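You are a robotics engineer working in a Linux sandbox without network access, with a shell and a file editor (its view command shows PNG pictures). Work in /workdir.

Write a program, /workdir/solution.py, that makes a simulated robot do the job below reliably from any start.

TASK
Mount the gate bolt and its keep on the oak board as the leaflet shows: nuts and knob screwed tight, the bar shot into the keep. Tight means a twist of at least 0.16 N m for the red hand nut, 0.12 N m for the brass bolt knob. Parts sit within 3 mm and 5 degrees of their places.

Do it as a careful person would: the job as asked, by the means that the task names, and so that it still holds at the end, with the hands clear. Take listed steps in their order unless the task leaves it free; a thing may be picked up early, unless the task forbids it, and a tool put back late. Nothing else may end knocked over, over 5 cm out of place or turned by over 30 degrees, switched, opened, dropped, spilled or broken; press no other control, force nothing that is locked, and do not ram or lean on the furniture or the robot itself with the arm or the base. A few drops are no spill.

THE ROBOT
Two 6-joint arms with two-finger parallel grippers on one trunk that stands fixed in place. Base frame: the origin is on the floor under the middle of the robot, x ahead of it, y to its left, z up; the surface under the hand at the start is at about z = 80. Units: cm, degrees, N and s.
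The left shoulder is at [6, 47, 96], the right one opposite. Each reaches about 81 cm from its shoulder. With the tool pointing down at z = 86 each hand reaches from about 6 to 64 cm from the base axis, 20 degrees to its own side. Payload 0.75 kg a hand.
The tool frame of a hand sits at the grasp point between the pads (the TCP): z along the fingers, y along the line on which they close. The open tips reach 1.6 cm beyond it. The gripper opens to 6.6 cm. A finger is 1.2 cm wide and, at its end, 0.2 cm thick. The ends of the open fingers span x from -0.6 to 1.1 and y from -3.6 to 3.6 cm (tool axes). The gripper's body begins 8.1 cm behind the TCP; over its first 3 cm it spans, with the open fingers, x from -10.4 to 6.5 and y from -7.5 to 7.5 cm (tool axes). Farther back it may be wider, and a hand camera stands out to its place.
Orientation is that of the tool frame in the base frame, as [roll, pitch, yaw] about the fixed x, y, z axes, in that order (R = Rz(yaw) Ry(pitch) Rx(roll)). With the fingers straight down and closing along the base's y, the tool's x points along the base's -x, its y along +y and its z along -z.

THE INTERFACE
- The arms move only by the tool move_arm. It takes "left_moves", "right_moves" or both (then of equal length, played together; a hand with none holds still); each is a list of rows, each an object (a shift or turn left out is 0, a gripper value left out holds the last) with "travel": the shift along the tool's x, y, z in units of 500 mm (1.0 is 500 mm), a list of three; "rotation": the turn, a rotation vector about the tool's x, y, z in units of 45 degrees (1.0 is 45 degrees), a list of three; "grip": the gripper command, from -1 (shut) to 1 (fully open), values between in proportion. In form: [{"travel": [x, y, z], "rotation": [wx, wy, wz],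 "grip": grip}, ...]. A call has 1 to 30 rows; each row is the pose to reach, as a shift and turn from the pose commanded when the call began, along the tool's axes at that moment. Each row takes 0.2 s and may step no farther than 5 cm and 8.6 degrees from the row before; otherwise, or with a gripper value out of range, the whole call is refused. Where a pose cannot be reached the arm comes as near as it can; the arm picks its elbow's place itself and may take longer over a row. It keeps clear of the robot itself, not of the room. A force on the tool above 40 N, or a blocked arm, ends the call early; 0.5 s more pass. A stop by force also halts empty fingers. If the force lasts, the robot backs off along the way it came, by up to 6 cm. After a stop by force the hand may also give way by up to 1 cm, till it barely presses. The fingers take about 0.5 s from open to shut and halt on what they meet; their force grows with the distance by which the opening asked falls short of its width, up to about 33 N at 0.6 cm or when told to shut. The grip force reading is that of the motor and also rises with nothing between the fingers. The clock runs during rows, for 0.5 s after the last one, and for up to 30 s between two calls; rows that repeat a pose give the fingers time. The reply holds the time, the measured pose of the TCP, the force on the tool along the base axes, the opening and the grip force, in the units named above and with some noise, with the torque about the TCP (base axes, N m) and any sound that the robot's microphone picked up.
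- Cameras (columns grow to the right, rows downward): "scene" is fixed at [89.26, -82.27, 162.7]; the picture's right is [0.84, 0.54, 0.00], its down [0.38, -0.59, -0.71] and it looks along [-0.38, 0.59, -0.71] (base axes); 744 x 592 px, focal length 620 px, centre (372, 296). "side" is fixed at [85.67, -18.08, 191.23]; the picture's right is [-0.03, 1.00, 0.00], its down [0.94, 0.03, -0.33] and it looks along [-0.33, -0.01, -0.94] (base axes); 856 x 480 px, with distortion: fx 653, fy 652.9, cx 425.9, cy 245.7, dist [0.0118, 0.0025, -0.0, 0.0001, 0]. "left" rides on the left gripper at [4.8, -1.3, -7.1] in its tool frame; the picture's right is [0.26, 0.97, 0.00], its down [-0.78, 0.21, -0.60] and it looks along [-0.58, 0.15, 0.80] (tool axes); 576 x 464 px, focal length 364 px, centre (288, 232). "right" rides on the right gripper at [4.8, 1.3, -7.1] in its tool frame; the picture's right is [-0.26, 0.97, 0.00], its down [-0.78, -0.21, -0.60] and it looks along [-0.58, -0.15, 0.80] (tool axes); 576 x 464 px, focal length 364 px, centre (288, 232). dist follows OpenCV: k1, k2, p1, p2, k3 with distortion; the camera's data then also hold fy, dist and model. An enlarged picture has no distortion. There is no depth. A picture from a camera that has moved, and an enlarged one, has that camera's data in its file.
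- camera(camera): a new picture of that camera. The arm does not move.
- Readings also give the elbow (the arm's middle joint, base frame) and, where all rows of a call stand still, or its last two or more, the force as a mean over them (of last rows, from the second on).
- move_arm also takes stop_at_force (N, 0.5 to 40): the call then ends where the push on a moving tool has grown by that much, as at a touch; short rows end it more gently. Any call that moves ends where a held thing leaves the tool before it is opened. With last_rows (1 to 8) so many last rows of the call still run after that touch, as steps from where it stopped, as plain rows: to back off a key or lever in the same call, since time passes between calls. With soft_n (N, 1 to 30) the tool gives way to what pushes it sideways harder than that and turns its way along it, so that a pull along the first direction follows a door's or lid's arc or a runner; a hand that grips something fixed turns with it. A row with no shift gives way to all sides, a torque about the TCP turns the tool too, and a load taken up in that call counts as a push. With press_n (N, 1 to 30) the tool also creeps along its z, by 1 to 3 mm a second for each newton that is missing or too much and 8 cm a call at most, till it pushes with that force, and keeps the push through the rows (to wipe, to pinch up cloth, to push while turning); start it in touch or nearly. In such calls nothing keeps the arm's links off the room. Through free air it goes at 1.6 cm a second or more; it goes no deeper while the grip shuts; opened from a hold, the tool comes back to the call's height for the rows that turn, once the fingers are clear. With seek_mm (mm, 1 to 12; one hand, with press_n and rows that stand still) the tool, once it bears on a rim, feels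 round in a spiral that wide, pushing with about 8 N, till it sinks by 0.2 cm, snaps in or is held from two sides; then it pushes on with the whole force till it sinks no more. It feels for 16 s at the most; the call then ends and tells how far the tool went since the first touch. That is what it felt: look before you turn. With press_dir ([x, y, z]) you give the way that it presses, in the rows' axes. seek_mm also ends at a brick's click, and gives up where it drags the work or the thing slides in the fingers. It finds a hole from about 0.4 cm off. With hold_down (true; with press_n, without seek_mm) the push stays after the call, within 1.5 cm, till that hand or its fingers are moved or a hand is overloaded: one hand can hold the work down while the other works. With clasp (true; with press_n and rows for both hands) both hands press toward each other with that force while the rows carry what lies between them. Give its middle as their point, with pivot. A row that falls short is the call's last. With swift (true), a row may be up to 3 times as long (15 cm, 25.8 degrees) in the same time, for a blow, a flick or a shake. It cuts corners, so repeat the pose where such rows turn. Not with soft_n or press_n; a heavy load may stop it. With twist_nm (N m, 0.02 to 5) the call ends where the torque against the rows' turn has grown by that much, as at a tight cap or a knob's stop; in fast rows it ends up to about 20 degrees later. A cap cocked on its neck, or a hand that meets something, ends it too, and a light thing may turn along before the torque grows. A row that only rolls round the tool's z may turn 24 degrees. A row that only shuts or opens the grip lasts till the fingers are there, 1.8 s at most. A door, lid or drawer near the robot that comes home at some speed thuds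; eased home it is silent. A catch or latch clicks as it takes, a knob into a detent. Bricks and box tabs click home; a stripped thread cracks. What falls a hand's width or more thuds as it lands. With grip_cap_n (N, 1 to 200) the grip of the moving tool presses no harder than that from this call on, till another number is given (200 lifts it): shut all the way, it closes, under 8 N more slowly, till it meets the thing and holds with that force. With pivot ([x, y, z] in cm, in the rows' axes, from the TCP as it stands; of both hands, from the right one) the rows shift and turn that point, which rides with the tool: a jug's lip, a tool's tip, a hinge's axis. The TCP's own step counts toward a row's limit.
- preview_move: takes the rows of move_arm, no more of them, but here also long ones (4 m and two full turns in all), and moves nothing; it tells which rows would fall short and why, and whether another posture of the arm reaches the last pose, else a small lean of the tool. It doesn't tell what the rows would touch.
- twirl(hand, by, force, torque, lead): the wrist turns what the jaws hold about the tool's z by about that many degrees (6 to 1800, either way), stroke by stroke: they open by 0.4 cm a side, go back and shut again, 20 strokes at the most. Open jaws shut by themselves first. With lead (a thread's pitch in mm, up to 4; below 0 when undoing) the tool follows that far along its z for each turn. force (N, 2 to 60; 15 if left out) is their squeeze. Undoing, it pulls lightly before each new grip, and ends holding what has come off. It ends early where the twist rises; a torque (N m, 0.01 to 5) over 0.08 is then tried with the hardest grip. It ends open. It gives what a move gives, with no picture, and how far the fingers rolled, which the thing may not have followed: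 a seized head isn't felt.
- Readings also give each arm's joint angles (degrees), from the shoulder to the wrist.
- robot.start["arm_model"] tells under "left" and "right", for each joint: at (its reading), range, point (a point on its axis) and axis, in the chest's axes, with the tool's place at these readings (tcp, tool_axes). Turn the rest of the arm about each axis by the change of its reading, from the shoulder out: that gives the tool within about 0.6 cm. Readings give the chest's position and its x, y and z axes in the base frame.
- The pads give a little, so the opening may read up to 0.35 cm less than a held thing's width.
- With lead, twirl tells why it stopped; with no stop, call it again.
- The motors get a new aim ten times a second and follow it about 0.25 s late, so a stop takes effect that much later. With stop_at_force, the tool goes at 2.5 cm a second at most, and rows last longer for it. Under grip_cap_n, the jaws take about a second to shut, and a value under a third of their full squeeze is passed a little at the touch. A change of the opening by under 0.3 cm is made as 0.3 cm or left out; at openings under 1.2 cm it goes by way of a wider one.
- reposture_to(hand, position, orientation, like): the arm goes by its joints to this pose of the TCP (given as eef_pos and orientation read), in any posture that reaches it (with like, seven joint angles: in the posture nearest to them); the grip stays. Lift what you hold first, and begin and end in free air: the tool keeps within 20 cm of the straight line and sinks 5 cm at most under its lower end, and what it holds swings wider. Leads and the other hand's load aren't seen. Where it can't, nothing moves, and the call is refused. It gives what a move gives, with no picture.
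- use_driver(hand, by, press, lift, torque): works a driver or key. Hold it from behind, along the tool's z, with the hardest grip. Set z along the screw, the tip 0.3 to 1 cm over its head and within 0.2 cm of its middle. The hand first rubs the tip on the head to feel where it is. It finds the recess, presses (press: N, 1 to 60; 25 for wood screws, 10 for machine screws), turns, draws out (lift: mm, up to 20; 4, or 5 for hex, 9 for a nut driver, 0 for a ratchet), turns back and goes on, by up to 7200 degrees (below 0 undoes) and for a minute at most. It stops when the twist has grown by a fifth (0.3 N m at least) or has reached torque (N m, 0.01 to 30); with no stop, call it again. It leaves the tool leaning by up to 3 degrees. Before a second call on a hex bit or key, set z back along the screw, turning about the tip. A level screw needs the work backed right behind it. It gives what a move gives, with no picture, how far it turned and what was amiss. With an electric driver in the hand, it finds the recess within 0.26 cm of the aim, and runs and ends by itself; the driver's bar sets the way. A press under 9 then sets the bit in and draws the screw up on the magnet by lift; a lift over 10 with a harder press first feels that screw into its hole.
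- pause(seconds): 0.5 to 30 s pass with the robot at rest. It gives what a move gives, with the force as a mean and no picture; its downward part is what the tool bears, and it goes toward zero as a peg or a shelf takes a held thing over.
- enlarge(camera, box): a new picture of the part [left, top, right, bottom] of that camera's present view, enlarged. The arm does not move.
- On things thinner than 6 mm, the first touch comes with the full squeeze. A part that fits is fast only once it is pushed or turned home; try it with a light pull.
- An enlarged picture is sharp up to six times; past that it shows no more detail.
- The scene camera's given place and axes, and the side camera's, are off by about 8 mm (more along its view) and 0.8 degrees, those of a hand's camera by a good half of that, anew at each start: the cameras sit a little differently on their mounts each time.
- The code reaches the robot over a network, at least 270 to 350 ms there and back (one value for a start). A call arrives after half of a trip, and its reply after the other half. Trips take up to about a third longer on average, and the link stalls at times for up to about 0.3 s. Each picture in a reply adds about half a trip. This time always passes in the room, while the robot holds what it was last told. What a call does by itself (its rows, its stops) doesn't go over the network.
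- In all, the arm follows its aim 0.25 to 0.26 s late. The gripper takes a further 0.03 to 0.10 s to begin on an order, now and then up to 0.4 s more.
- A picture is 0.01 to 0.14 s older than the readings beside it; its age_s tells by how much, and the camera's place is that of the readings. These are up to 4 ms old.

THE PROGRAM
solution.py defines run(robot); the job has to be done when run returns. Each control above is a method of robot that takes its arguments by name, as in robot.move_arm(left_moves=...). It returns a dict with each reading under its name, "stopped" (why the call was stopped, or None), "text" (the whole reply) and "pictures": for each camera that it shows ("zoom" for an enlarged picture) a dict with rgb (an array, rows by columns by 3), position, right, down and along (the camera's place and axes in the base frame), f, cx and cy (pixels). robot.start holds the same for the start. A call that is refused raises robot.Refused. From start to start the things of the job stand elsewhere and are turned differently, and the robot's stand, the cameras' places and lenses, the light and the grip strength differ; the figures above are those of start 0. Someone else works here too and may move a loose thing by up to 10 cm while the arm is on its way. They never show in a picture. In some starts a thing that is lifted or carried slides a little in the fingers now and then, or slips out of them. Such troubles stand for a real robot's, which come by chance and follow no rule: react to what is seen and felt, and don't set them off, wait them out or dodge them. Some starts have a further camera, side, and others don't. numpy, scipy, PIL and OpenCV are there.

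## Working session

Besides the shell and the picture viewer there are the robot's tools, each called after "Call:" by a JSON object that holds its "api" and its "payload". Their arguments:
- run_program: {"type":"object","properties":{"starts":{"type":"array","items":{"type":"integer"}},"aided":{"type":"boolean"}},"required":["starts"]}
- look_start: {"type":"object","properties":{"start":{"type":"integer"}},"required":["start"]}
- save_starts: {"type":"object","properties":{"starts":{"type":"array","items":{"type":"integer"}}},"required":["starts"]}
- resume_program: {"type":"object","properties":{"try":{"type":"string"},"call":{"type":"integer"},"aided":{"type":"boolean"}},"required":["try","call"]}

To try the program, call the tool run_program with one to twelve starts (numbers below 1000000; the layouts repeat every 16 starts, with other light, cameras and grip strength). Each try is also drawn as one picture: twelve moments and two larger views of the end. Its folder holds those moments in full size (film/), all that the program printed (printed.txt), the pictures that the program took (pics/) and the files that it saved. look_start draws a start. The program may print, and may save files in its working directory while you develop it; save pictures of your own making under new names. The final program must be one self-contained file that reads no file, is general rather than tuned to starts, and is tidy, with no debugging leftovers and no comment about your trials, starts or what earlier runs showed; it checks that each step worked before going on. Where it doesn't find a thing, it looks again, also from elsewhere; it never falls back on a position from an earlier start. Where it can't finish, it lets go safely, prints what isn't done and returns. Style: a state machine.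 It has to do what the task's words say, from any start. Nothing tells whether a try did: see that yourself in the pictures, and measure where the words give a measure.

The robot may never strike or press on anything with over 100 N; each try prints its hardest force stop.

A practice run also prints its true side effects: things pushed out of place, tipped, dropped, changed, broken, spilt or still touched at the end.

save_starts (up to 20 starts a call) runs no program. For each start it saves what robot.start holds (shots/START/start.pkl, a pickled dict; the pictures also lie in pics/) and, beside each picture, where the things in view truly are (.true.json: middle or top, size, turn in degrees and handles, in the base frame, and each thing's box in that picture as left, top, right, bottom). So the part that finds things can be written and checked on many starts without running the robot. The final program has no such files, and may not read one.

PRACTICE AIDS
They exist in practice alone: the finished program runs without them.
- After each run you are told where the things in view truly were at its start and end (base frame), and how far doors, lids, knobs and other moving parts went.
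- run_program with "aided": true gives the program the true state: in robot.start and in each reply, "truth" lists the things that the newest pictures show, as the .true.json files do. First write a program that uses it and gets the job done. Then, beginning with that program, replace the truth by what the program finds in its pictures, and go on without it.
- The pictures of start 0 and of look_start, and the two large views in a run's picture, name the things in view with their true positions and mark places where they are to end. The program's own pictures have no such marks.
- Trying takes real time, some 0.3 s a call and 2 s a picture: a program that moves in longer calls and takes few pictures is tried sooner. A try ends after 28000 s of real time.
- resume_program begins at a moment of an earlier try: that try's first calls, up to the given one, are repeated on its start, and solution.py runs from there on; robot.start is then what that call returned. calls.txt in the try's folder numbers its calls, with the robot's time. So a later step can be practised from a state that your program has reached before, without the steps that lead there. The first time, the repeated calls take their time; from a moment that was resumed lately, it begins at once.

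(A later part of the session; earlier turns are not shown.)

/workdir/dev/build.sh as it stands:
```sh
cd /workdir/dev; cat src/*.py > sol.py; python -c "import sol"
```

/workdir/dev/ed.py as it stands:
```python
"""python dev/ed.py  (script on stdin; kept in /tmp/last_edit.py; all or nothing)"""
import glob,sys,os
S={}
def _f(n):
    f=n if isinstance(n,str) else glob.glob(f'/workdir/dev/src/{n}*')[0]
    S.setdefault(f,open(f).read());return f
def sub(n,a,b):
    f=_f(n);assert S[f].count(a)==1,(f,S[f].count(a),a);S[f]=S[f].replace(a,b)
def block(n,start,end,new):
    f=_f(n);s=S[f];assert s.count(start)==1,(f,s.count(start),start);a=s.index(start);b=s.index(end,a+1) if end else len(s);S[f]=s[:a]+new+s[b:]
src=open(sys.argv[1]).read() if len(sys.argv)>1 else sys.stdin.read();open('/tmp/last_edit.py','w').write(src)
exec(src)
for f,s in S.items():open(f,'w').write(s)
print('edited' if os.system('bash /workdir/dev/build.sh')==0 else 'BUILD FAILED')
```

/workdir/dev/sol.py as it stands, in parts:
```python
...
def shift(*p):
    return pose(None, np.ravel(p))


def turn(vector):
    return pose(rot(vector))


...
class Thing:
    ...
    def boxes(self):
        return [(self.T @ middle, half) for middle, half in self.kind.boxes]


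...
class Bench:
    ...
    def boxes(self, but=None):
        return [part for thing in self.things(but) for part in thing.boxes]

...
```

```bash
cd /workdir && cat dev/src/50_find.py
```

```text
# ---------------------------------------------------------------- finding things

def box(lo, hi, T=np.eye(4)):
    """A box as the pose of its middle and its half sizes."""
    return T @ shift(np.add(lo, hi) / 2), np.subtract(hi, lo) / 2


def rod(radius, lo, hi):
    return box((-radius, -radius, lo), (radius, radius, hi))


BOX_CORNERS = np.array(list(itertools.product((-1, 1), repeat=3)))
ROD_CORNERS = np.array([rot(yaw * Z) @ [1.03, 0, z] for yaw in range(0, 360, 30) for z in (-1, 1)])


def corners(boxes, T=np.eye(4), signs=BOX_CORNERS):
    return np.vstack([apply(T @ middle, signs * half) for middle, half in boxes])


def fitting_boxes(half, guides):
    return [box((-half, -2.9, 0), (half, 2.9, SHEET))] + [
        box((x - 1, -GUIDE_OUT, 0), (x + 1, GUIDE_OUT, GUIDE_TOP)) for x in guides]


@dataclass(eq=False)
class Kind:
    """What a thing looks like, and how it is searched for."""
    name: str
    shape: Shape
    boxes: list
    colour: str
    rests: list  # the poses in which it may lie on a level, the usual one first
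    height: float  # at which its outline is seen from above
    yaws: range
    scale: float  # of the search, in points a cm
    sigma: tuple
    sure: float  # the share of its edges that has to be found
    weight: float = 0.0
    detailed: Shape = None  # its shape once it is known which way up it is

    def __post_init__(self):
        self.detailed = self.detailed or self.shape


ABOUT = [np.eye(4), turn(180 * Z)]
OAK = Kind("oak board", oak_board(), [box((-10.5, -5, -OAK_TOP), (10.5, 5, 0))], "pale",
           [shift(0, 0, OAK_TOP) @ T for T in ABOUT], OAK_TOP, range(0, 180, 4), 3, (1, 1, 0.3, 0.3, 0.3, 3), 0.5)
TRAY = Kind("parts board", parts_board(),
            [box((-16.5, -8.5, -0.9), (16.5, 8.5, 0))] + [box(*stand) for stand in TRAY_STANDS], "pale",
            [shift(0, 0, 0.9) @ T for T in ABOUT], 0.9, range(0, 180, 3), 2, (1, 1, 0.01, 0.01, 0.01, 3), 0.45)
LEAFLET = Kind("leaflet", leaflet(),
               [box((-21, 0, 0), (21, 0.4, LEAFLET_PANEL), pose(LEAFLET_SLOPE, (0, -9.65, 0))),
                box((-21, -9.65, 0), (21, 9.65, 0.3))], "bright",
               [np.eye(4)], 0.2, range(-120, -59, 4), 1.5, (3, 3, 0.1, 0.2, 0.2, 4), 0.55)
PLATE = Kind("bolt plate", fitting(6.5, (-5, 5), ((-1, 2), (1, -2))), fitting_boxes(6.5, (-5, 5)), "black",
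             [shift(0, 0, 1.1), shift(0, 0, 0.2)], 1.5, range(0, 180, 6), 4, (1, 1, 1, 9, 9, 4), 0.62, 2.1)
KEEP = Kind("keep", fitting(1.5, (0,), ((0, 2), (0, -2))), fitting_boxes(1.5, (0,)), "black",
            [shift(0, 0, 0.9), shift(0, 0, 0.1)], 1.3, range(0, 180, 10), 5, (1, 1, 1, 12, 12, 6), 0.62, 0.6)
BAR = Kind("bar", steel_bar(False), [box((-8.5, -0.65, -0.65), (8.5, 0.65, 0.65))], "bright",
           [shift(0, 0, 0.8), shift(0, 0, 1.9)], 1.8, range(0, 180, 3), 5, (1, 1, 1, 0.1, 6, 3), 0.62, 2.2,
           steel_bar(True))
NUT = Kind("nut", hand_nut(), [rod(0.65, 0, 1.8), rod(1.19, 1.8, 2.8)], "red",
           [shift(0, 0, 0.4), shift(0, 0, 3.2) @ turn(180 * X)]
           + [turn(yaw * Z) @ shift(-1.7, 0, 1.0) @ turn(73 * Y) for yaw in range(0, 360, 45)],
           2.4, range(1), 5, (1, 1, 1, 5, 0.2, 0.01), 0.6)
KNOB = Kind("knob", knob(), [rod(0.3, 0, 0.7), rod(0.55, 0.7, 3.2), rod(1.25, 3.2, 4.7)], "brass",
            [shift(-3, 0, 1.3) @ turn(90 * Y), shift(-3, 0, 0.7) @ turn(76 * Y)], 1.3, range(0, 360, 10), 6,
            (0.6, 1, 1, 6, 2, 0.01), 0.37, 0.7)
KNOB_ON_HEAD = replace(KNOB, rests=[shift(0, 0, 4.8) @ turn(180 * X)], yaws=range(1), sigma=(1, 1, 0.4, 2, 2, 0.01))


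@dataclass(eq=False)
class Thing:
    kind: Kind
    T: np.ndarray

    @property
    def corners(self):
        return corners(self.kind.boxes, self.T)

    @property
    def middle(self):
        return (self.corners.min(0) + self.corners.max(0)) / 2

    @property
    def boxes(self):
        return [(self.T @ middle, half) for middle, half in self.kind.boxes]


def edge_field(image):
    """Edges as vectors of twice their angle, so that it doesn't count which side is the brighter one."""
    g = cv2.Sobel(image, -1, 1, 0) + 1j * cv2.Sobel(image, -1, 0, 1)
    return (g * g).reshape(*image.shape[:2], -1).sum(2)


def colour_map(view, colour):
    """How well each pixel of a picture matches a named colour; light is judged against the wood in it."""
    if not view.colours:
        R, G, B = np.moveaxis(cv2.GaussianBlur(view.rgb.astype("f4"), (0, 0), 0.7), 2, 0)
        warm, red = (R - B) / (R + B + 20), ramp((R - G) / (R + G + 20), 0.22, 0.32) * ramp(B / (G + 1), 0.6, 0.8)
        light, grey = G / np.median(np.r_[G[warm > 0.25], 150]), ramp(np.abs(warm), 0.2, 0.1)
        golden = cv2.erode(ramp(warm, 0.12, 0.22) * ramp(G / (R + 1), 0.55, 0.65), np.ones((3, 3)))
        glinting = ramp(np.sqrt(np.abs(edge_field(np.log(G + 40)))), 0.2, 0.9)
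        maps = dict(black=grey * ramp(light, 1.1, 0.7), bright=grey * ramp(light, 0.55, 0.8), red=red,
                    pale=ramp(warm, 0.12, 0.18) * ramp(warm, 0.4, 0.32), brass=golden * glinting,
                    table=ramp(warm, 0.2, 0.3) * (1 - red))
        view.colours = {name: (255 * value).astype("u1") for name, value in maps.items()}
    return view.colours[colour]


def plan_view(views, colour, grid):
    """The colour and the edges of all pictures on one level grid; steep, near pictures count most."""
    total, shade, edges = np.full(grid.shape[:2], 1e-3), 0, 0
    for view in views:
        uv = np.clip(view.project(grid), -5, 5000).astype("f4")
        height = view.T[2, 3] - grid[0, 0, 2]
        weight = (height / np.linalg.norm(grid - view.T[:3, 3], axis=2)) ** 8 * (30 / height) ** 2
        weight *= cv2.erode(view.shows(grid).astype("u1"), np.ones((3, 3)))
        field = edge_field(np.log(view.sample(uv) + 60))
        total, edges = total + weight, edges + weight * field / (np.abs(field) + 0.6)
        shade = shade + weight * cv2.remap(colour_map(view, colour), uv, None, cv2.INTER_LINEAR) / 255
    return (shade / total).astype("f4"), edges / total


def footprint(boxes, T, scale, margin=1.5):
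    """The boxes at that pose as seen from above: a square mask round the origin."""
    half = int((np.linalg.norm(corners(boxes, T)[:, :2], axis=1).max() + margin) * scale)
    mask = np.zeros((2 * half + 1,) * 2, "u1")
    for part in boxes:
        outline = corners([part], T)[:, :2] * scale + half
        cv2.fillConvexPoly(mask, cv2.convexHull((16 * outline).astype("i4")), 255, cv2.LINE_AA, 4)
    return cv2.erode(mask, np.ones((2, 2))).astype("f4") / 255


def under(boxes, grid, margin):
    """Which points of a level grid lie under or over these boxes."""
    mask = np.zeros(grid.shape[:2], "u1")
    scale = 1 / (grid[0, 1, 0] - grid[0, 0, 0])
    for middle, half in boxes:
        outline = (corners([(middle, half + margin)])[:, :2] - grid[0, 0, :2]) * scale
        cv2.fillConvexPoly(mask, cv2.convexHull((16 * outline).astype("i4")), 1, shift=4)
    return mask > 0


def likely_places(kind, views, region, level, count, taken=()):
    """Where a thing's outline best matches the view from above: poses on that level, with their scores."""
    grid = level_grid(*region, level + kind.height, kind.scale)
    shade, edges = plan_view(views, kind.colour, grid)
    scores = []
    for yaw in kind.yaws:
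        body = footprint(kind.boxes, turn(yaw * Z) @ kind.rests[0], kind.scale)
        rim = cv2.dilate(body, np.ones((2 * int(max(2, kind.scale)) + 1,) * 2)) - body
        outline = edge_field(cv2.GaussianBlur(body, (0, 0), 0.6))
        outline /= np.abs(outline).sum()
        layers = (shade, body / body.sum() - 0.7 * rim / rim.sum()), (edges.real, outline.real), (
            edges.imag, outline.imag)
        scores.append(sum(cv2.filter2D(image.astype("f4"), -1, pattern, borderType=cv2.BORDER_CONSTANT)
                          for image, pattern in layers))
    score, best = np.max(scores, 0), np.argmax(scores, 0)
    score[under(taken, grid, 0.1)] = -1
    places = []
    for _ in range(count):
        at = np.unravel_index(score.argmax(), score.shape)
        if score[at] > 0.3:
            places.append((pose(rot(kind.yaws[best[at]] * Z), (*grid[at][:2], level)), score[at]))
        score[np.linalg.norm(grid - grid[at], axis=2) < 2.0] = -1
    return places


def examine(kind, T, views, shape=None):
    """Fits a thing to the pictures that show it best; its share is judged in each of them by itself."""
    P = corners(kind.boxes, T)
    worth = [view.shows(P).mean() ** 2 * view.f / np.linalg.norm(P.mean(0) - view.T[:3, 3]) ** 2 for view in views]
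    sights = [(shape or kind.shape, views[i]) for i in np.argsort(worth)[::-1][:4] if worth[i] > 0.2 * max(worth)]
    T, _ = fit(sights, T, kind.sigma, np.array([1.0, 0.7, 0.5, 0.35, 0.25]) * kind.sigma[1])
    shares = [fit([sight], T, np.minimum(kind.sigma, [0.2] * 3 + [1] * 3), (0.3, 0.2))[1] for sight in sights]
    return T, np.mean(shares or [0])


def identify(kind, poses, views):
    """The best fit from these starting poses; the first of them has the benefit of the doubt."""
    tries = [examine(kind, T, views) for T in poses]
    return tries[np.argmax([share - 0.03 * bool(i) for i, (_, share) in enumerate(tries)])]


def search(kind, views, region, level, taken=(), count=3):
    """Poses in which a thing may lie in a region, each with a measure of how well the pictures bear it out."""
    found = []
    for place, score in likely_places(kind, views, region, level, count, taken):
        T, share = identify(kind, [place @ rest for rest in kind.rests], views)
        if share > kind.sure:
            found.append((T, score + share))
    return found


UNSEEN = 0.15


def hole_depth(bar, views):
    """How much darker than the rest the middle of the bar's z face is; UNSEEN if no picture shows it."""
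    line = apply(bar, np.c_[np.linspace(-2, 2, 41), np.zeros(41), np.full(41, 0.65)])
    dips, weights = [UNSEEN], [1.0]
    for view in views:
        to_eye = view.T[:3, 3] - line[20]
        size = unit(to_eye) @ bar[:3, 2] * view.f / np.linalg.norm(to_eye)
        if size > 3 and view.shows(line[10:31]).all():
            own, _ = fit([(BAR.shape, view)], bar, (0.01, 0.3, 0.3, 0.1, 1, 1), (0.4, 0.25))
            light = view.sample(view.project(apply(own @ inv(bar), line))[None])[0, :, 1]
            dips.append(1 - (light[13:28].min() + 10) / (np.percentile(light, 40) + 10))
            weights.append(min(size, 12) ** 2 / 9)
    return np.average(dips, weights=weights)


def hole_up(bar, views):
    """The bar's pose, rolled so that its z comes out of the face with the hole."""
    return max((bar @ turn(90 * quarter * X) for quarter in range(4)), key=lambda T: hole_depth(T, views))


class Bench:
    """What is known about the things on the table."""

    def __init__(self):
        self.oak = self.tray = self.leaflet = None
        self.loose, self.mounted = [], {}  # mounted: name -> Thing with its pose on the oak board
        self.refuted = []  # parts as they seemed to lie where a close look then showed none
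        self.grid = level_grid((14, -50), (70, 54), TABLE, 2)
        self.table, self.front = np.zeros(self.grid.shape[:2], bool), 14.0

    def on_oak(self, name):
        return Thing(self.mounted[name].kind, self.oak.T @ self.mounted[name].T)

    def things(self, but=None):
        """All things but one, which may also be given by its name on the oak board."""
        free = [thing for thing in (self.oak, self.tray, self.leaflet, *self.loose) if thing and thing is not but]
        return free + [self.on_oak(name) for name in self.mounted if name != but]

    def boxes(self, but=None):
        return [part for thing in self.things(but) for part in thing.boxes]

    def ground(self, but=None):
        """For each point of the grid, how high over the table a part would rest; where none may, far higher."""
        height = np.where(self.table | under([] if but is None else but.boxes, self.grid, 1.5), 0, 9).astype("f4")
        if self.tray:
            height[under(self.tray.boxes[:1], self.grid, 1.0)] = 0
            height[under(self.tray.boxes[:1], self.grid, 0.0)] = 0.9
            height[under(self.tray.boxes[1:], self.grid, 0.1)] = 1.75
        for thing in self.things(but):
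            if thing is not self.tray:
                height[under(thing.boxes, self.grid, 1.3)] = 9
        height[self.grid[..., 0] < self.front + 2] = 9
        return height

    def clutter(self):
        """Boxes round what else stands on the table, of which nothing is known but that it isn't wood."""
        strange = ~self.table & ~under(self.boxes(), self.grid, 2.5) & (self.grid[..., 0] > self.front + 2)
        outlines, _ = cv2.findContours(strange.astype("u1"), cv2.RETR_EXTERNAL, cv2.CHAIN_APPROX_SIMPLE)
        rectangles = [cv2.minAreaRect(outline) for outline in outlines if cv2.contourArea(outline) > 12]
        return [(pose(rot(yaw * Z), self.grid[0, 0] + [x / 2, y / 2, 0]), np.array([a / 4, b / 4, 3.5]))
                for (x, y), (a, b), yaw in rectangles]

    def assembly(self, but=None, marks=None):
        """The shape of the oak board with what is mounted on it; one part may be left in only to hide the rest."""
        parts = {name: (thing.kind.detailed, thing.T) for name, thing in self.mounted.items()}
        screens = [parts.pop(but)] if but in parts else []
        return Group([(OAK.shape, np.eye(4)), *parts.values()], screens, marks)

    def fit_part(self, name, kind, T, views, sigma, spans):
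        """Fits a part that the oak board and the other parts on it partly hide."""
        screens = [(shape, inv(T) @ self.oak.T @ place) for shape, place in self.assembly(name).members]
        return fit([(Group([(kind.detailed, np.eye(4))], screens), view) for view in views], T, sigma, spans)

    def refit(self, name, views, sigma, spans):
        """Measures anew where on the oak board a mounted part is; returns the share of its edges that were found."""
        part = self.mounted[name]
        T, share = self.fit_part(name, part.kind, self.oak.T @ part.T, views, sigma, spans)
        if share > 0.8 * part.kind.sure:
            part.T = inv(self.oak.T) @ T
        return share

    def survey(self, views, wanted):
        """Finds the boards, the leaflet and the loose parts of the wanted kinds; returns what it missed."""
        wood = plan_view(views, "table", self.grid)[0] > 0.6
        self.front = self.grid[0, np.argmax(wood[40:-40].mean(0) > 0.5), 0]
        self.table = cv2.morphologyEx(wood.astype("u1"), cv2.MORPH_CLOSE, np.ones((2, 2))) > 0
        region = (self.front - 3, -50), (70, 54)
        T = self.find_oak(views, region)
        if T is None:
            return [OAK]
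        self.oak = Thing(OAK, T)
        T, _ = surest(search(TRAY, views, region, TABLE))
        self.tray = self.tray if T is None else Thing(TRAY, T)
        T, _ = surest(search(LEAFLET, views, ((self.front - 1, -90), (75, 90)), TABLE, count=4))
        self.leaflet = self.leaflet if T is None else Thing(LEAFLET, T)
        self.loose, missed = [], []
        for kind in wanted:
            thing = self.find(kind, views, region)
            if thing:
                self.loose.append(thing)
            else:
                missed.append(kind)
        return missed

    def find_oak(self, views, region):
        """The oak board's pose: by its own outline, by the plate on it, or where it was last seen."""
        poses = [place @ rest for place, _ in likely_places(OAK, views, region, TABLE, 3) for rest in OAK.rests]
        if PLATE.name in self.mounted:
            poses += [place @ spin @ shift(-PLATE_X, 0, 0) for spin in ABOUT
                      for place, _ in likely_places(PLATE, views, region, TABLE + OAK_TOP, 1)]
        finds = [examine(OAK, T, views, self.assembly()) for T in poses]
        if self.oak:
            T, share = examine(OAK, self.oak.T, views, self.assembly())
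            finds.append((T, share + 0.12 * (np.linalg.norm(difference(T, self.oak.T)[:2]) < 1)))
        T, share = surest(finds)
        return T if share > OAK.sure else None

    def find(self, kind, views, region):
        """A loose part that is not yet known: on the table, or else on the oak board."""
        known = [thing for thing in self.things() if thing.kind not in (OAK, TRAY, LEAFLET)]
        taken = [part for thing in known if thing.kind.colour == kind.colour for part in thing.boxes]
        beside, near = self.oak.boxes + (self.leaflet.boxes if self.leaflet else []), self.oak.corners[:, :2]
        searches = [(kind, region, TABLE, taken + beside),
                    (kind, (near.min(0) - 4, near.max(0) + 4), TABLE + OAK_TOP, taken)]
        found = []
        for looks, *where in searches + [(KNOB_ON_HEAD, region, TABLE, beside)] * (kind is KNOB):
            for T, merit in search(looks, views, *where, 2 if kind is NUT else 4):
                errors = [np.linalg.norm(T[:2, 3] - thing.T[:2, 3]) for thing in self.refuted if thing.kind is kind]
                found.append((T, merit - 0.15 * np.sum(np.less(errors, 2))))
            if surest(found)[1] > (1.05 if kind is KNOB else 0):
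                break
        T, _ = surest(found)
        return None if T is None else Thing(kind, hole_up(T, views) if kind is BAR else levelled(kind, T))

    def rested(self, kind, T, view):
        """A loose part's pose. Pictures tell little of how far away the shiny knob is, so it is moved along the
        line of sight until its head lies on the table or on the parts board."""
        if kind is KNOB:
            head, lowest = apply(T, 3.9 * Z), corners([rod(1.2, 3.5, 4.5)], T, ROD_CORNERS)[:, 2].min()
            low, high = (max([TABLE] + [middle[2, 3] + half[2] for middle, half in self.tray.boxes
                                        if (np.abs(apply(inv(middle), head)) < half + margin)[:2].all()])
                         for margin in (-0.7, 0.7)) if self.tray else (TABLE, TABLE + 2)
            rise, sight = np.clip(lowest, low - 0.2, high + 0.5) - lowest, head - view.T[:3, 3]
            T = shift(sight * rise / sight[2]) @ T if abs(rise) < 1.2 else T
        return levelled(kind, T)
```

```bash
cd /workdir && python dev/ed.py <<'E'
sub(50,'''KNOB_ON_HEAD = replace(KNOB, rests=[shift(0, 0, 4.8) @ turn(180 * X)], yaws=range(1), sigma=(1, 1, 0.4, 2, 2, 0.01))''','''KNOB_ON_HEAD = replace(KNOB, boxes=KNOB.boxes[:2], rests=[shift(0, 0, 4.8) @ turn(180 * X)], height=4.1,
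                       yaws=range(1), sigma=(1, 1, 0.4, 2, 2, 0.01))''')
E
cat dev/src/30_arm.py
```

```text
edited


# ---------------------------------------------------------------- the arms

class Setback(Exception):
    """A step did not go as planned."""


class Chain:
    """An arm's six turning joints, from the robot's own description of them."""

    def __init__(self, start, side):
        model = start["arm_model"][side]
        chest = pose(squared_up(start["chest axes"]), start["chest position"])
        self.used = [i for i, (low, high) in enumerate(model["range"]) if high > low]
        self.low, self.high = np.array(model["range"])[self.used].T
        self.at = np.array(model["at"])[self.used]
        self.points = apply(chest, np.array(model["point"])[self.used])
        self.axes = unit(np.array(model["axis"])[self.used] @ chest[:3, :3].T)
        self.tool = chest @ pose(squared_up(model["tool_axes"]), model["tcp"])
        straight_wrist = np.r_[self.at[:3], 0, 0, 0]
        self.tool, self.axes, self.points = self.links(straight_wrist)
        self.at, self.shoulder = straight_wrist, self.points[1]
        self.wrist = apply(inv(self.tool), self.points[4])
        self.length = np.linalg.norm(np.diff(self.points[[1, 2, 4]], axis=0), axis=1).sum()

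    def links(self, q):
        """The tool's pose, the joints' axes and a point on each."""
        R, p, axes, points = np.eye(3), np.zeros(3), [], []
        for axis, point, change in zip(self.axes, self.points, q - self.at):
            axes.append(R @ axis)
            points.append(R @ point + p)
            step = rot(axis * change)
            R, p = R @ step, p + R @ (point - step @ point)
        return pose(R, p) @ self.tool, np.array(axes), np.array(points)

    def forward(self, q):
        return self.links(q)[0]

    def slopes(self, q):
        T, axes, points = self.links(q)
        return np.vstack([np.radians(np.cross(axes, T[:3, 3] - points)).T, axes.T])

    def polished(self, T, q):
        for _ in range(3):
            J = self.slopes(q)
            q = q + np.linalg.solve(J.T @ J + 1e-6 * np.eye(6), J.T @ difference(T, self.forward(q)))
        return q

    def solve(self, T, margin=4.0):
        """The joint angles for the pose T, elbow up and that far within their ranges, or None."""
        shoulder, elbow, wrist = self.points[[1, 2, 4]]
        upper, fore = elbow - shoulder, wrist - elbow
        goal = apply(T, self.wrist) - shoulder
        a, b = np.linalg.norm(upper), np.linalg.norm(fore)
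        cosine = (goal @ goal - a * a - b * b) / (2 * a * b)
        if abs(cosine) >= 1:
            return None
        base = angle_about(self.axes[0], upper + fore, goal)
        bend = np.degrees(np.arccos(cosine)) - angle(upper, fore)
        R0, R2 = rot(self.axes[0] * base), rot(self.axes[2] * bend)
        lift = angle_about(self.axes[1], upper + R2 @ fore, R0.T @ goal)
        B = np.stack([self.axes[3], self.axes[4], np.cross(self.axes[3], self.axes[4])], 1)
        W = B.T @ (R0 @ rot(self.axes[1] * lift) @ R2).T @ T[:3, :3] @ self.tool[:3, :3].T @ B
        hand = np.arctan2([W[1, 0], np.hypot(W[1, 0], W[2, 0]), W[0, 1]], [-W[2, 0], W[0, 0], W[0, 2]])
        q = self.at + np.r_[base, lift, bend, np.degrees(hand)]
        inside = (q > self.low + margin).all() and (q < self.high - margin).all()
        return q if inside and q[4] > 2.5 * margin and q[2] > 2 * margin else None


class Arm:
    """One arm, steered by its joints. Poses are true ones, as far as the calibration knows them."""

    FRICTION = np.array([0.12, 0.8, 0.28, 0.1, 0.1, 0.1])  # degrees by which each joint trails its aim
    GIVE = np.array([0, 0.17, 0.2, 0.5, 0.35, 0])  # degrees by which it gives, for a load of 1 N at 57 cm
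    LEARNING = np.array([0.7, 0.5, 0.25, 0.25, 0.15, 0.4])
    WIDEST = 6.6

    def __init__(self, robot, side):
        self.robot, self.side, self.sign = robot, side, 1 if side == "left" else -1
        self.chain = Chain(robot.start, side)
        self.offsets, self.heading, self.sag = np.zeros((3, 6))
        self.take(robot.start)
        self.aim, self.opening = self.read.copy(), self.WIDEST
        self.astray = False  # whether the robot may have set its aim elsewhere than self.aim
        self.held = self.grip = None  # a Thing with its pose in the tool's frame, and the Grip on it
        self.lens = View(robot.start["pictures"][side])
        self.mount = self.given_mount = inv(self.T) @ self.lens.given

    @property
    def q(self):
        return self.read + self.offsets

    @property
    def T(self):
        return self.chain.forward(self.q)

    @property
    def load(self):
        """The pose of what the hand holds."""
        return self.T @ self.held.T

    def take(self, reply):
        R = Rotation.from_euler("xyz", reply[f"{self.side}_orientation"], degrees=True).as_matrix()
        rough = np.array(reply[f"{self.side}_joint angles"])[self.chain.used]
        self.read = self.chain.polished(pose(R, reply[f"{self.side}_eef_pos"]), rough)
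        self.width, self.reply = reply[f"{self.side}_grip_width"], reply
        return reply

    def play(self, rows, **options):
        """One call of rows (shift, turn); true if a torque that was asked for ended it."""
        moves = [dict(travel=list(p / 50), rotation=list(w / 45), grip=self.opening / 3.3 - 1) for p, w in rows]
        try:
            stopped = self.take(self.robot.move_arm(**{f"{self.side}_moves": moves}, **options))["stopped"]
        except self.robot.Refused as refusal:
            raise Setback(f"a move of the {self.side} arm was refused: {refusal}")
        self.astray |= bool(stopped) or "out of reach" in self.reply["text"]
        if stopped:
            self.aim, self.heading = self.read.copy(), np.zeros(6)
            if "torque" not in stopped or "twist_nm" not in options:
                raise Setback(f"the {self.side} arm {stopped}")
        return bool(stopped)

    def realign(self):
        """Sets the robot's aim to self.aim outright, if it may have strayed; rows only ever shift it."""
        if not self.astray:
            return
        T, like = self.chain.forward(self.aim), self.reply[f"{self.side}_joint angles"]
        orientation = Rotation.from_matrix(T[:3, :3]).as_euler("xyz", degrees=True)
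        with contextlib.suppress(self.robot.Refused):
            self.take(self.robot.reposture_to(hand=self.side, position=list(T[:3, 3]), orientation=list(orientation),
                                              like=list(like)))
            self.astray, self.sag = False, self.sag * (self.GIVE > 0)

    def spaced(self, aims):
        """These aims, with more between those that are too far apart for one row."""
        steps = [self.aim]
        for aim in aims:
            d = difference(self.chain.forward(aim), self.chain.forward(steps[-1]))
            count = 1 + int(max(np.linalg.norm(d[:3]) / 4.5, np.linalg.norm(d[3:]) / 8.3))
            steps += list(np.linspace(steps[-1], aim, count + 1)[1:])
        return steps[1:]

    def send(self, aims, **options):
        aims = self.spaced(aims)
        while len(aims):
            start, rows, w = inv(self.chain.forward(self.aim)), [], np.zeros(3)
            for aim in aims[:30]:
                D = start @ self.chain.forward(aim)
                short = rotvec(D[:3, :3])
                w = min(short, short - 360 * unit(short), key=lambda v: np.linalg.norm(v - w))
                rows.append((D[:3, 3], w))
            if self.play(rows, **options):
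                return True
            self.aim, aims = aims[len(rows) - 1], aims[len(rows):]
        return False

    def follow(self, path, learn=True, press=0.0, **options):
        """Takes the joints along a path, each aimed ahead by what its friction and its load hold it back.
        Where the hand is to touch nothing, what it then misses is learnt as sag. Where it bears on something,
        it can press straight down by so many newtons; a deeper aim alone would also push it outward."""
        last, lead, aims = self.q, self.aim - self.read, []
        moved = self.GIVE * press > 0
        droop = ((self.held.kind.weight if self.held else 0) - press) * self.chain.slopes(path[-1])[2] * self.GIVE
        for i, q in enumerate(path):
            moving = np.abs(q - last) > 0.02
            self.heading, last = np.where(moving, np.sign(q - last), self.heading), np.where(moving, q, last)
            moved |= moving
            gain = 0.65 if i < len(path) - 1 else 1.0
            lead = lead + gain * moved * (self.heading * self.FRICTION + self.sag + droop - lead)
            aims.append(last - self.offsets + lead)
        stopped = self.send(aims, **options)
        if learn and not stopped:
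            self.sag = self.sag + self.LEARNING * np.clip(path[-1] - self.q, -0.8, 0.8) * moved
        return stopped

    def roll(self, degrees, rests=1):
        """Turns the last joint alone, after the jaws have reached their opening."""
        turns = np.r_[np.linspace(0, degrees, int(abs(degrees) / 22) + 2), [degrees] * rests]
        self.play([(np.zeros(3), w * Z) for w in turns])
        self.aim[5] += degrees
        self.heading[5] = np.sign(degrees)

    def joints_for(self, T):
        q = self.chain.solve(T, 0.5)
        if q is None:
            raise Setback(f"the {self.side} arm cannot reach that far")
        return self.chain.polished(T, q)

    def paced(self, route, speed):
        """Rows along a finely sampled route of joint angles, easing in and out; speed is in cm a row."""
        poses = [self.chain.forward(q) for q in route]
        steps = np.array([difference(b, a) for a, b in zip(poses, poses[1:])])
        effort = np.maximum(np.linalg.norm(steps[:, :3], axis=1) / speed,
                            np.linalg.norm(steps[:, 3:], axis=1) / min(6.5, 4 * speed))
        way = np.r_[0, np.cumsum(effort + 1e-6)]
        count = int(np.ceil(way[-1])) + 2
        pace = np.minimum(1, np.minimum(np.arange(1, count + 1) / 2, np.arange(count, 0, -1) / 2.5))
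        marks = np.cumsum(pace) / pace.sum() * way[-1]
        return list(np.stack([np.interp(marks, way, joint) for joint in np.transpose(route)], 1))

    def slide_to(self, T, speed=1.5, learn=True):
        """Moves the tool along a straight line."""
        start = self.T
        path = self.paced([self.q] + [self.joints_for(between(start, T, t / 8)) for t in range(1, 9)], speed)
        self.follow(path + path[-1:], learn)

    def miss(self, T, point=(0, 0, 0)):
        """How far a point of the tool, and the tool's turn, are from what the pose T asks."""
        return difference(T @ shift(point), self.T @ shift(point))

    def trim(self, T, point=(0, 0, 0), free=Z, slack=0.25):
        """A small step towards T. The point is held to its place across the direction free; the wrist,
        which has the least friction, does what is too fine for the large joints."""
        J = self.chain.slopes(self.q)
        J[:3] += np.radians(np.cross(J[3:].T, self.T[:3, :3] @ point)).T
        W = np.zeros((6, 6))
        W[:3, :3] = (np.eye(3) - np.outer(free, free)) / 0.02 + np.outer(free, free) / slack
        W[3:, 3:] = np.diag([1 / 0.7, 1 / 0.7, 1 / 0.25])
        effort = np.diag(np.array([0.2, 0.3, 0.3, 0.5, 0.5, 1.0]) ** -2)
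        wanted, use = W @ self.miss(T, point), np.ones(6, bool)
        for _ in range(2):
            A = W @ J * use
            step = np.linalg.solve(A.T @ A + effort, A.T @ wanted)
            use &= (np.abs(step) > [0.1, 0.25, 0.2, 0.04, 0.04, 0.08]) | (step * self.heading > 0.02)
        self.follow([self.q + step * t for t in (0.5, 0.85, 1, 1)])

    def settle(self, T, point=(0, 0, 0), free=Z, within=0.05, slack=0.25):
        """Trims until the point is that near its place; returns what is left."""
        for attempt in range(5):
            miss = self.miss(T, point)
            along = miss[:3] @ free
            across = np.linalg.norm(miss[:3] - along * free)
            if attempt == 4 or across < within + 0.012 * attempt and abs(along) < slack and np.abs(miss[3:]).max() < 1.2:
                return across
            self.trim(T, point, free, slack)

    def jaws(self, opening, force=200):
        self.opening = float(np.clip(opening, 0, self.WIDEST))
        self.play([(np.zeros(3), np.zeros(3))], grip_cap_n=force)

    @property
    def twist(self):
        """The torque with which the hand turns what it holds about the fingers' axis."""
        return -self.T[:3, 2] @ self.reply[f"{self.side}_moment"]

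    def look(self, points=None, margin=0.6):
        """A picture from the hand's camera, enlarged round the given points if there are any."""
        if points is None:
            picture = self.robot.camera(camera=self.side)["pictures"][self.side]
        else:
            lens = self.lens
            lens.T = self.T @ self.mount
            uv = np.clip(lens.project(points), 0, lens.size)
            pad = margin * lens.f / max(np.median(lens.depth(points)), 3.0)
            half = lens.size / 2 * np.clip(((np.ptp(uv, axis=0) + 2 * pad) / lens.size).max(), 0.2, 1.0)
            middle = np.clip((uv.min(0) + uv.max(0)) / 2, half, lens.size - half)
            box = [int(round(v)) for v in np.r_[middle - half, middle + half]]
            picture = self.robot.enlarge(camera=self.side, box=box)["pictures"]["zoom"]
        view = View(picture)
        self.read = self.chain.polished(view.given @ inv(self.given_mount), self.read)
        view.T, view.arm, view.read, view.width = self.T @ self.mount, self, self.read, self.width
        self.mask_fingers(view)
        return view

    def bulk(self, q, opening):
        """The hand and the forearm at these joint angles, as balls."""
        T, _, joints = self.chain.links(q)
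        forearm = [[*(joints[4] + t * (joints[2] - joints[4])), 4] for t in (0, 0.25, 0.5, 0.75)]
        return np.vstack([placed(T, hand_balls(round(opening, 1), self.sign)), forearm])

    def mask_fingers(self, view, own=True):
        """Marks what the fingers hide in a picture, from the hand's own camera or from another."""
        T, width = (view.T @ inv(self.mount), view.width) if own else (self.T, self.width)
        view.covered[:] = False
        for side in (-1, 1):
            tip, knuckle, root = (finger_corners(side, width, length) for length in (0, 4.0, 7.5))
            view.cover(apply(T, np.vstack([tip, knuckle, root])), 0.006 * view.f)
            view.cover(apply(T, np.vstack([knuckle, root, knuckle + [0, 5 * side, 0], root + [0, 3 * side, 0]])))
```

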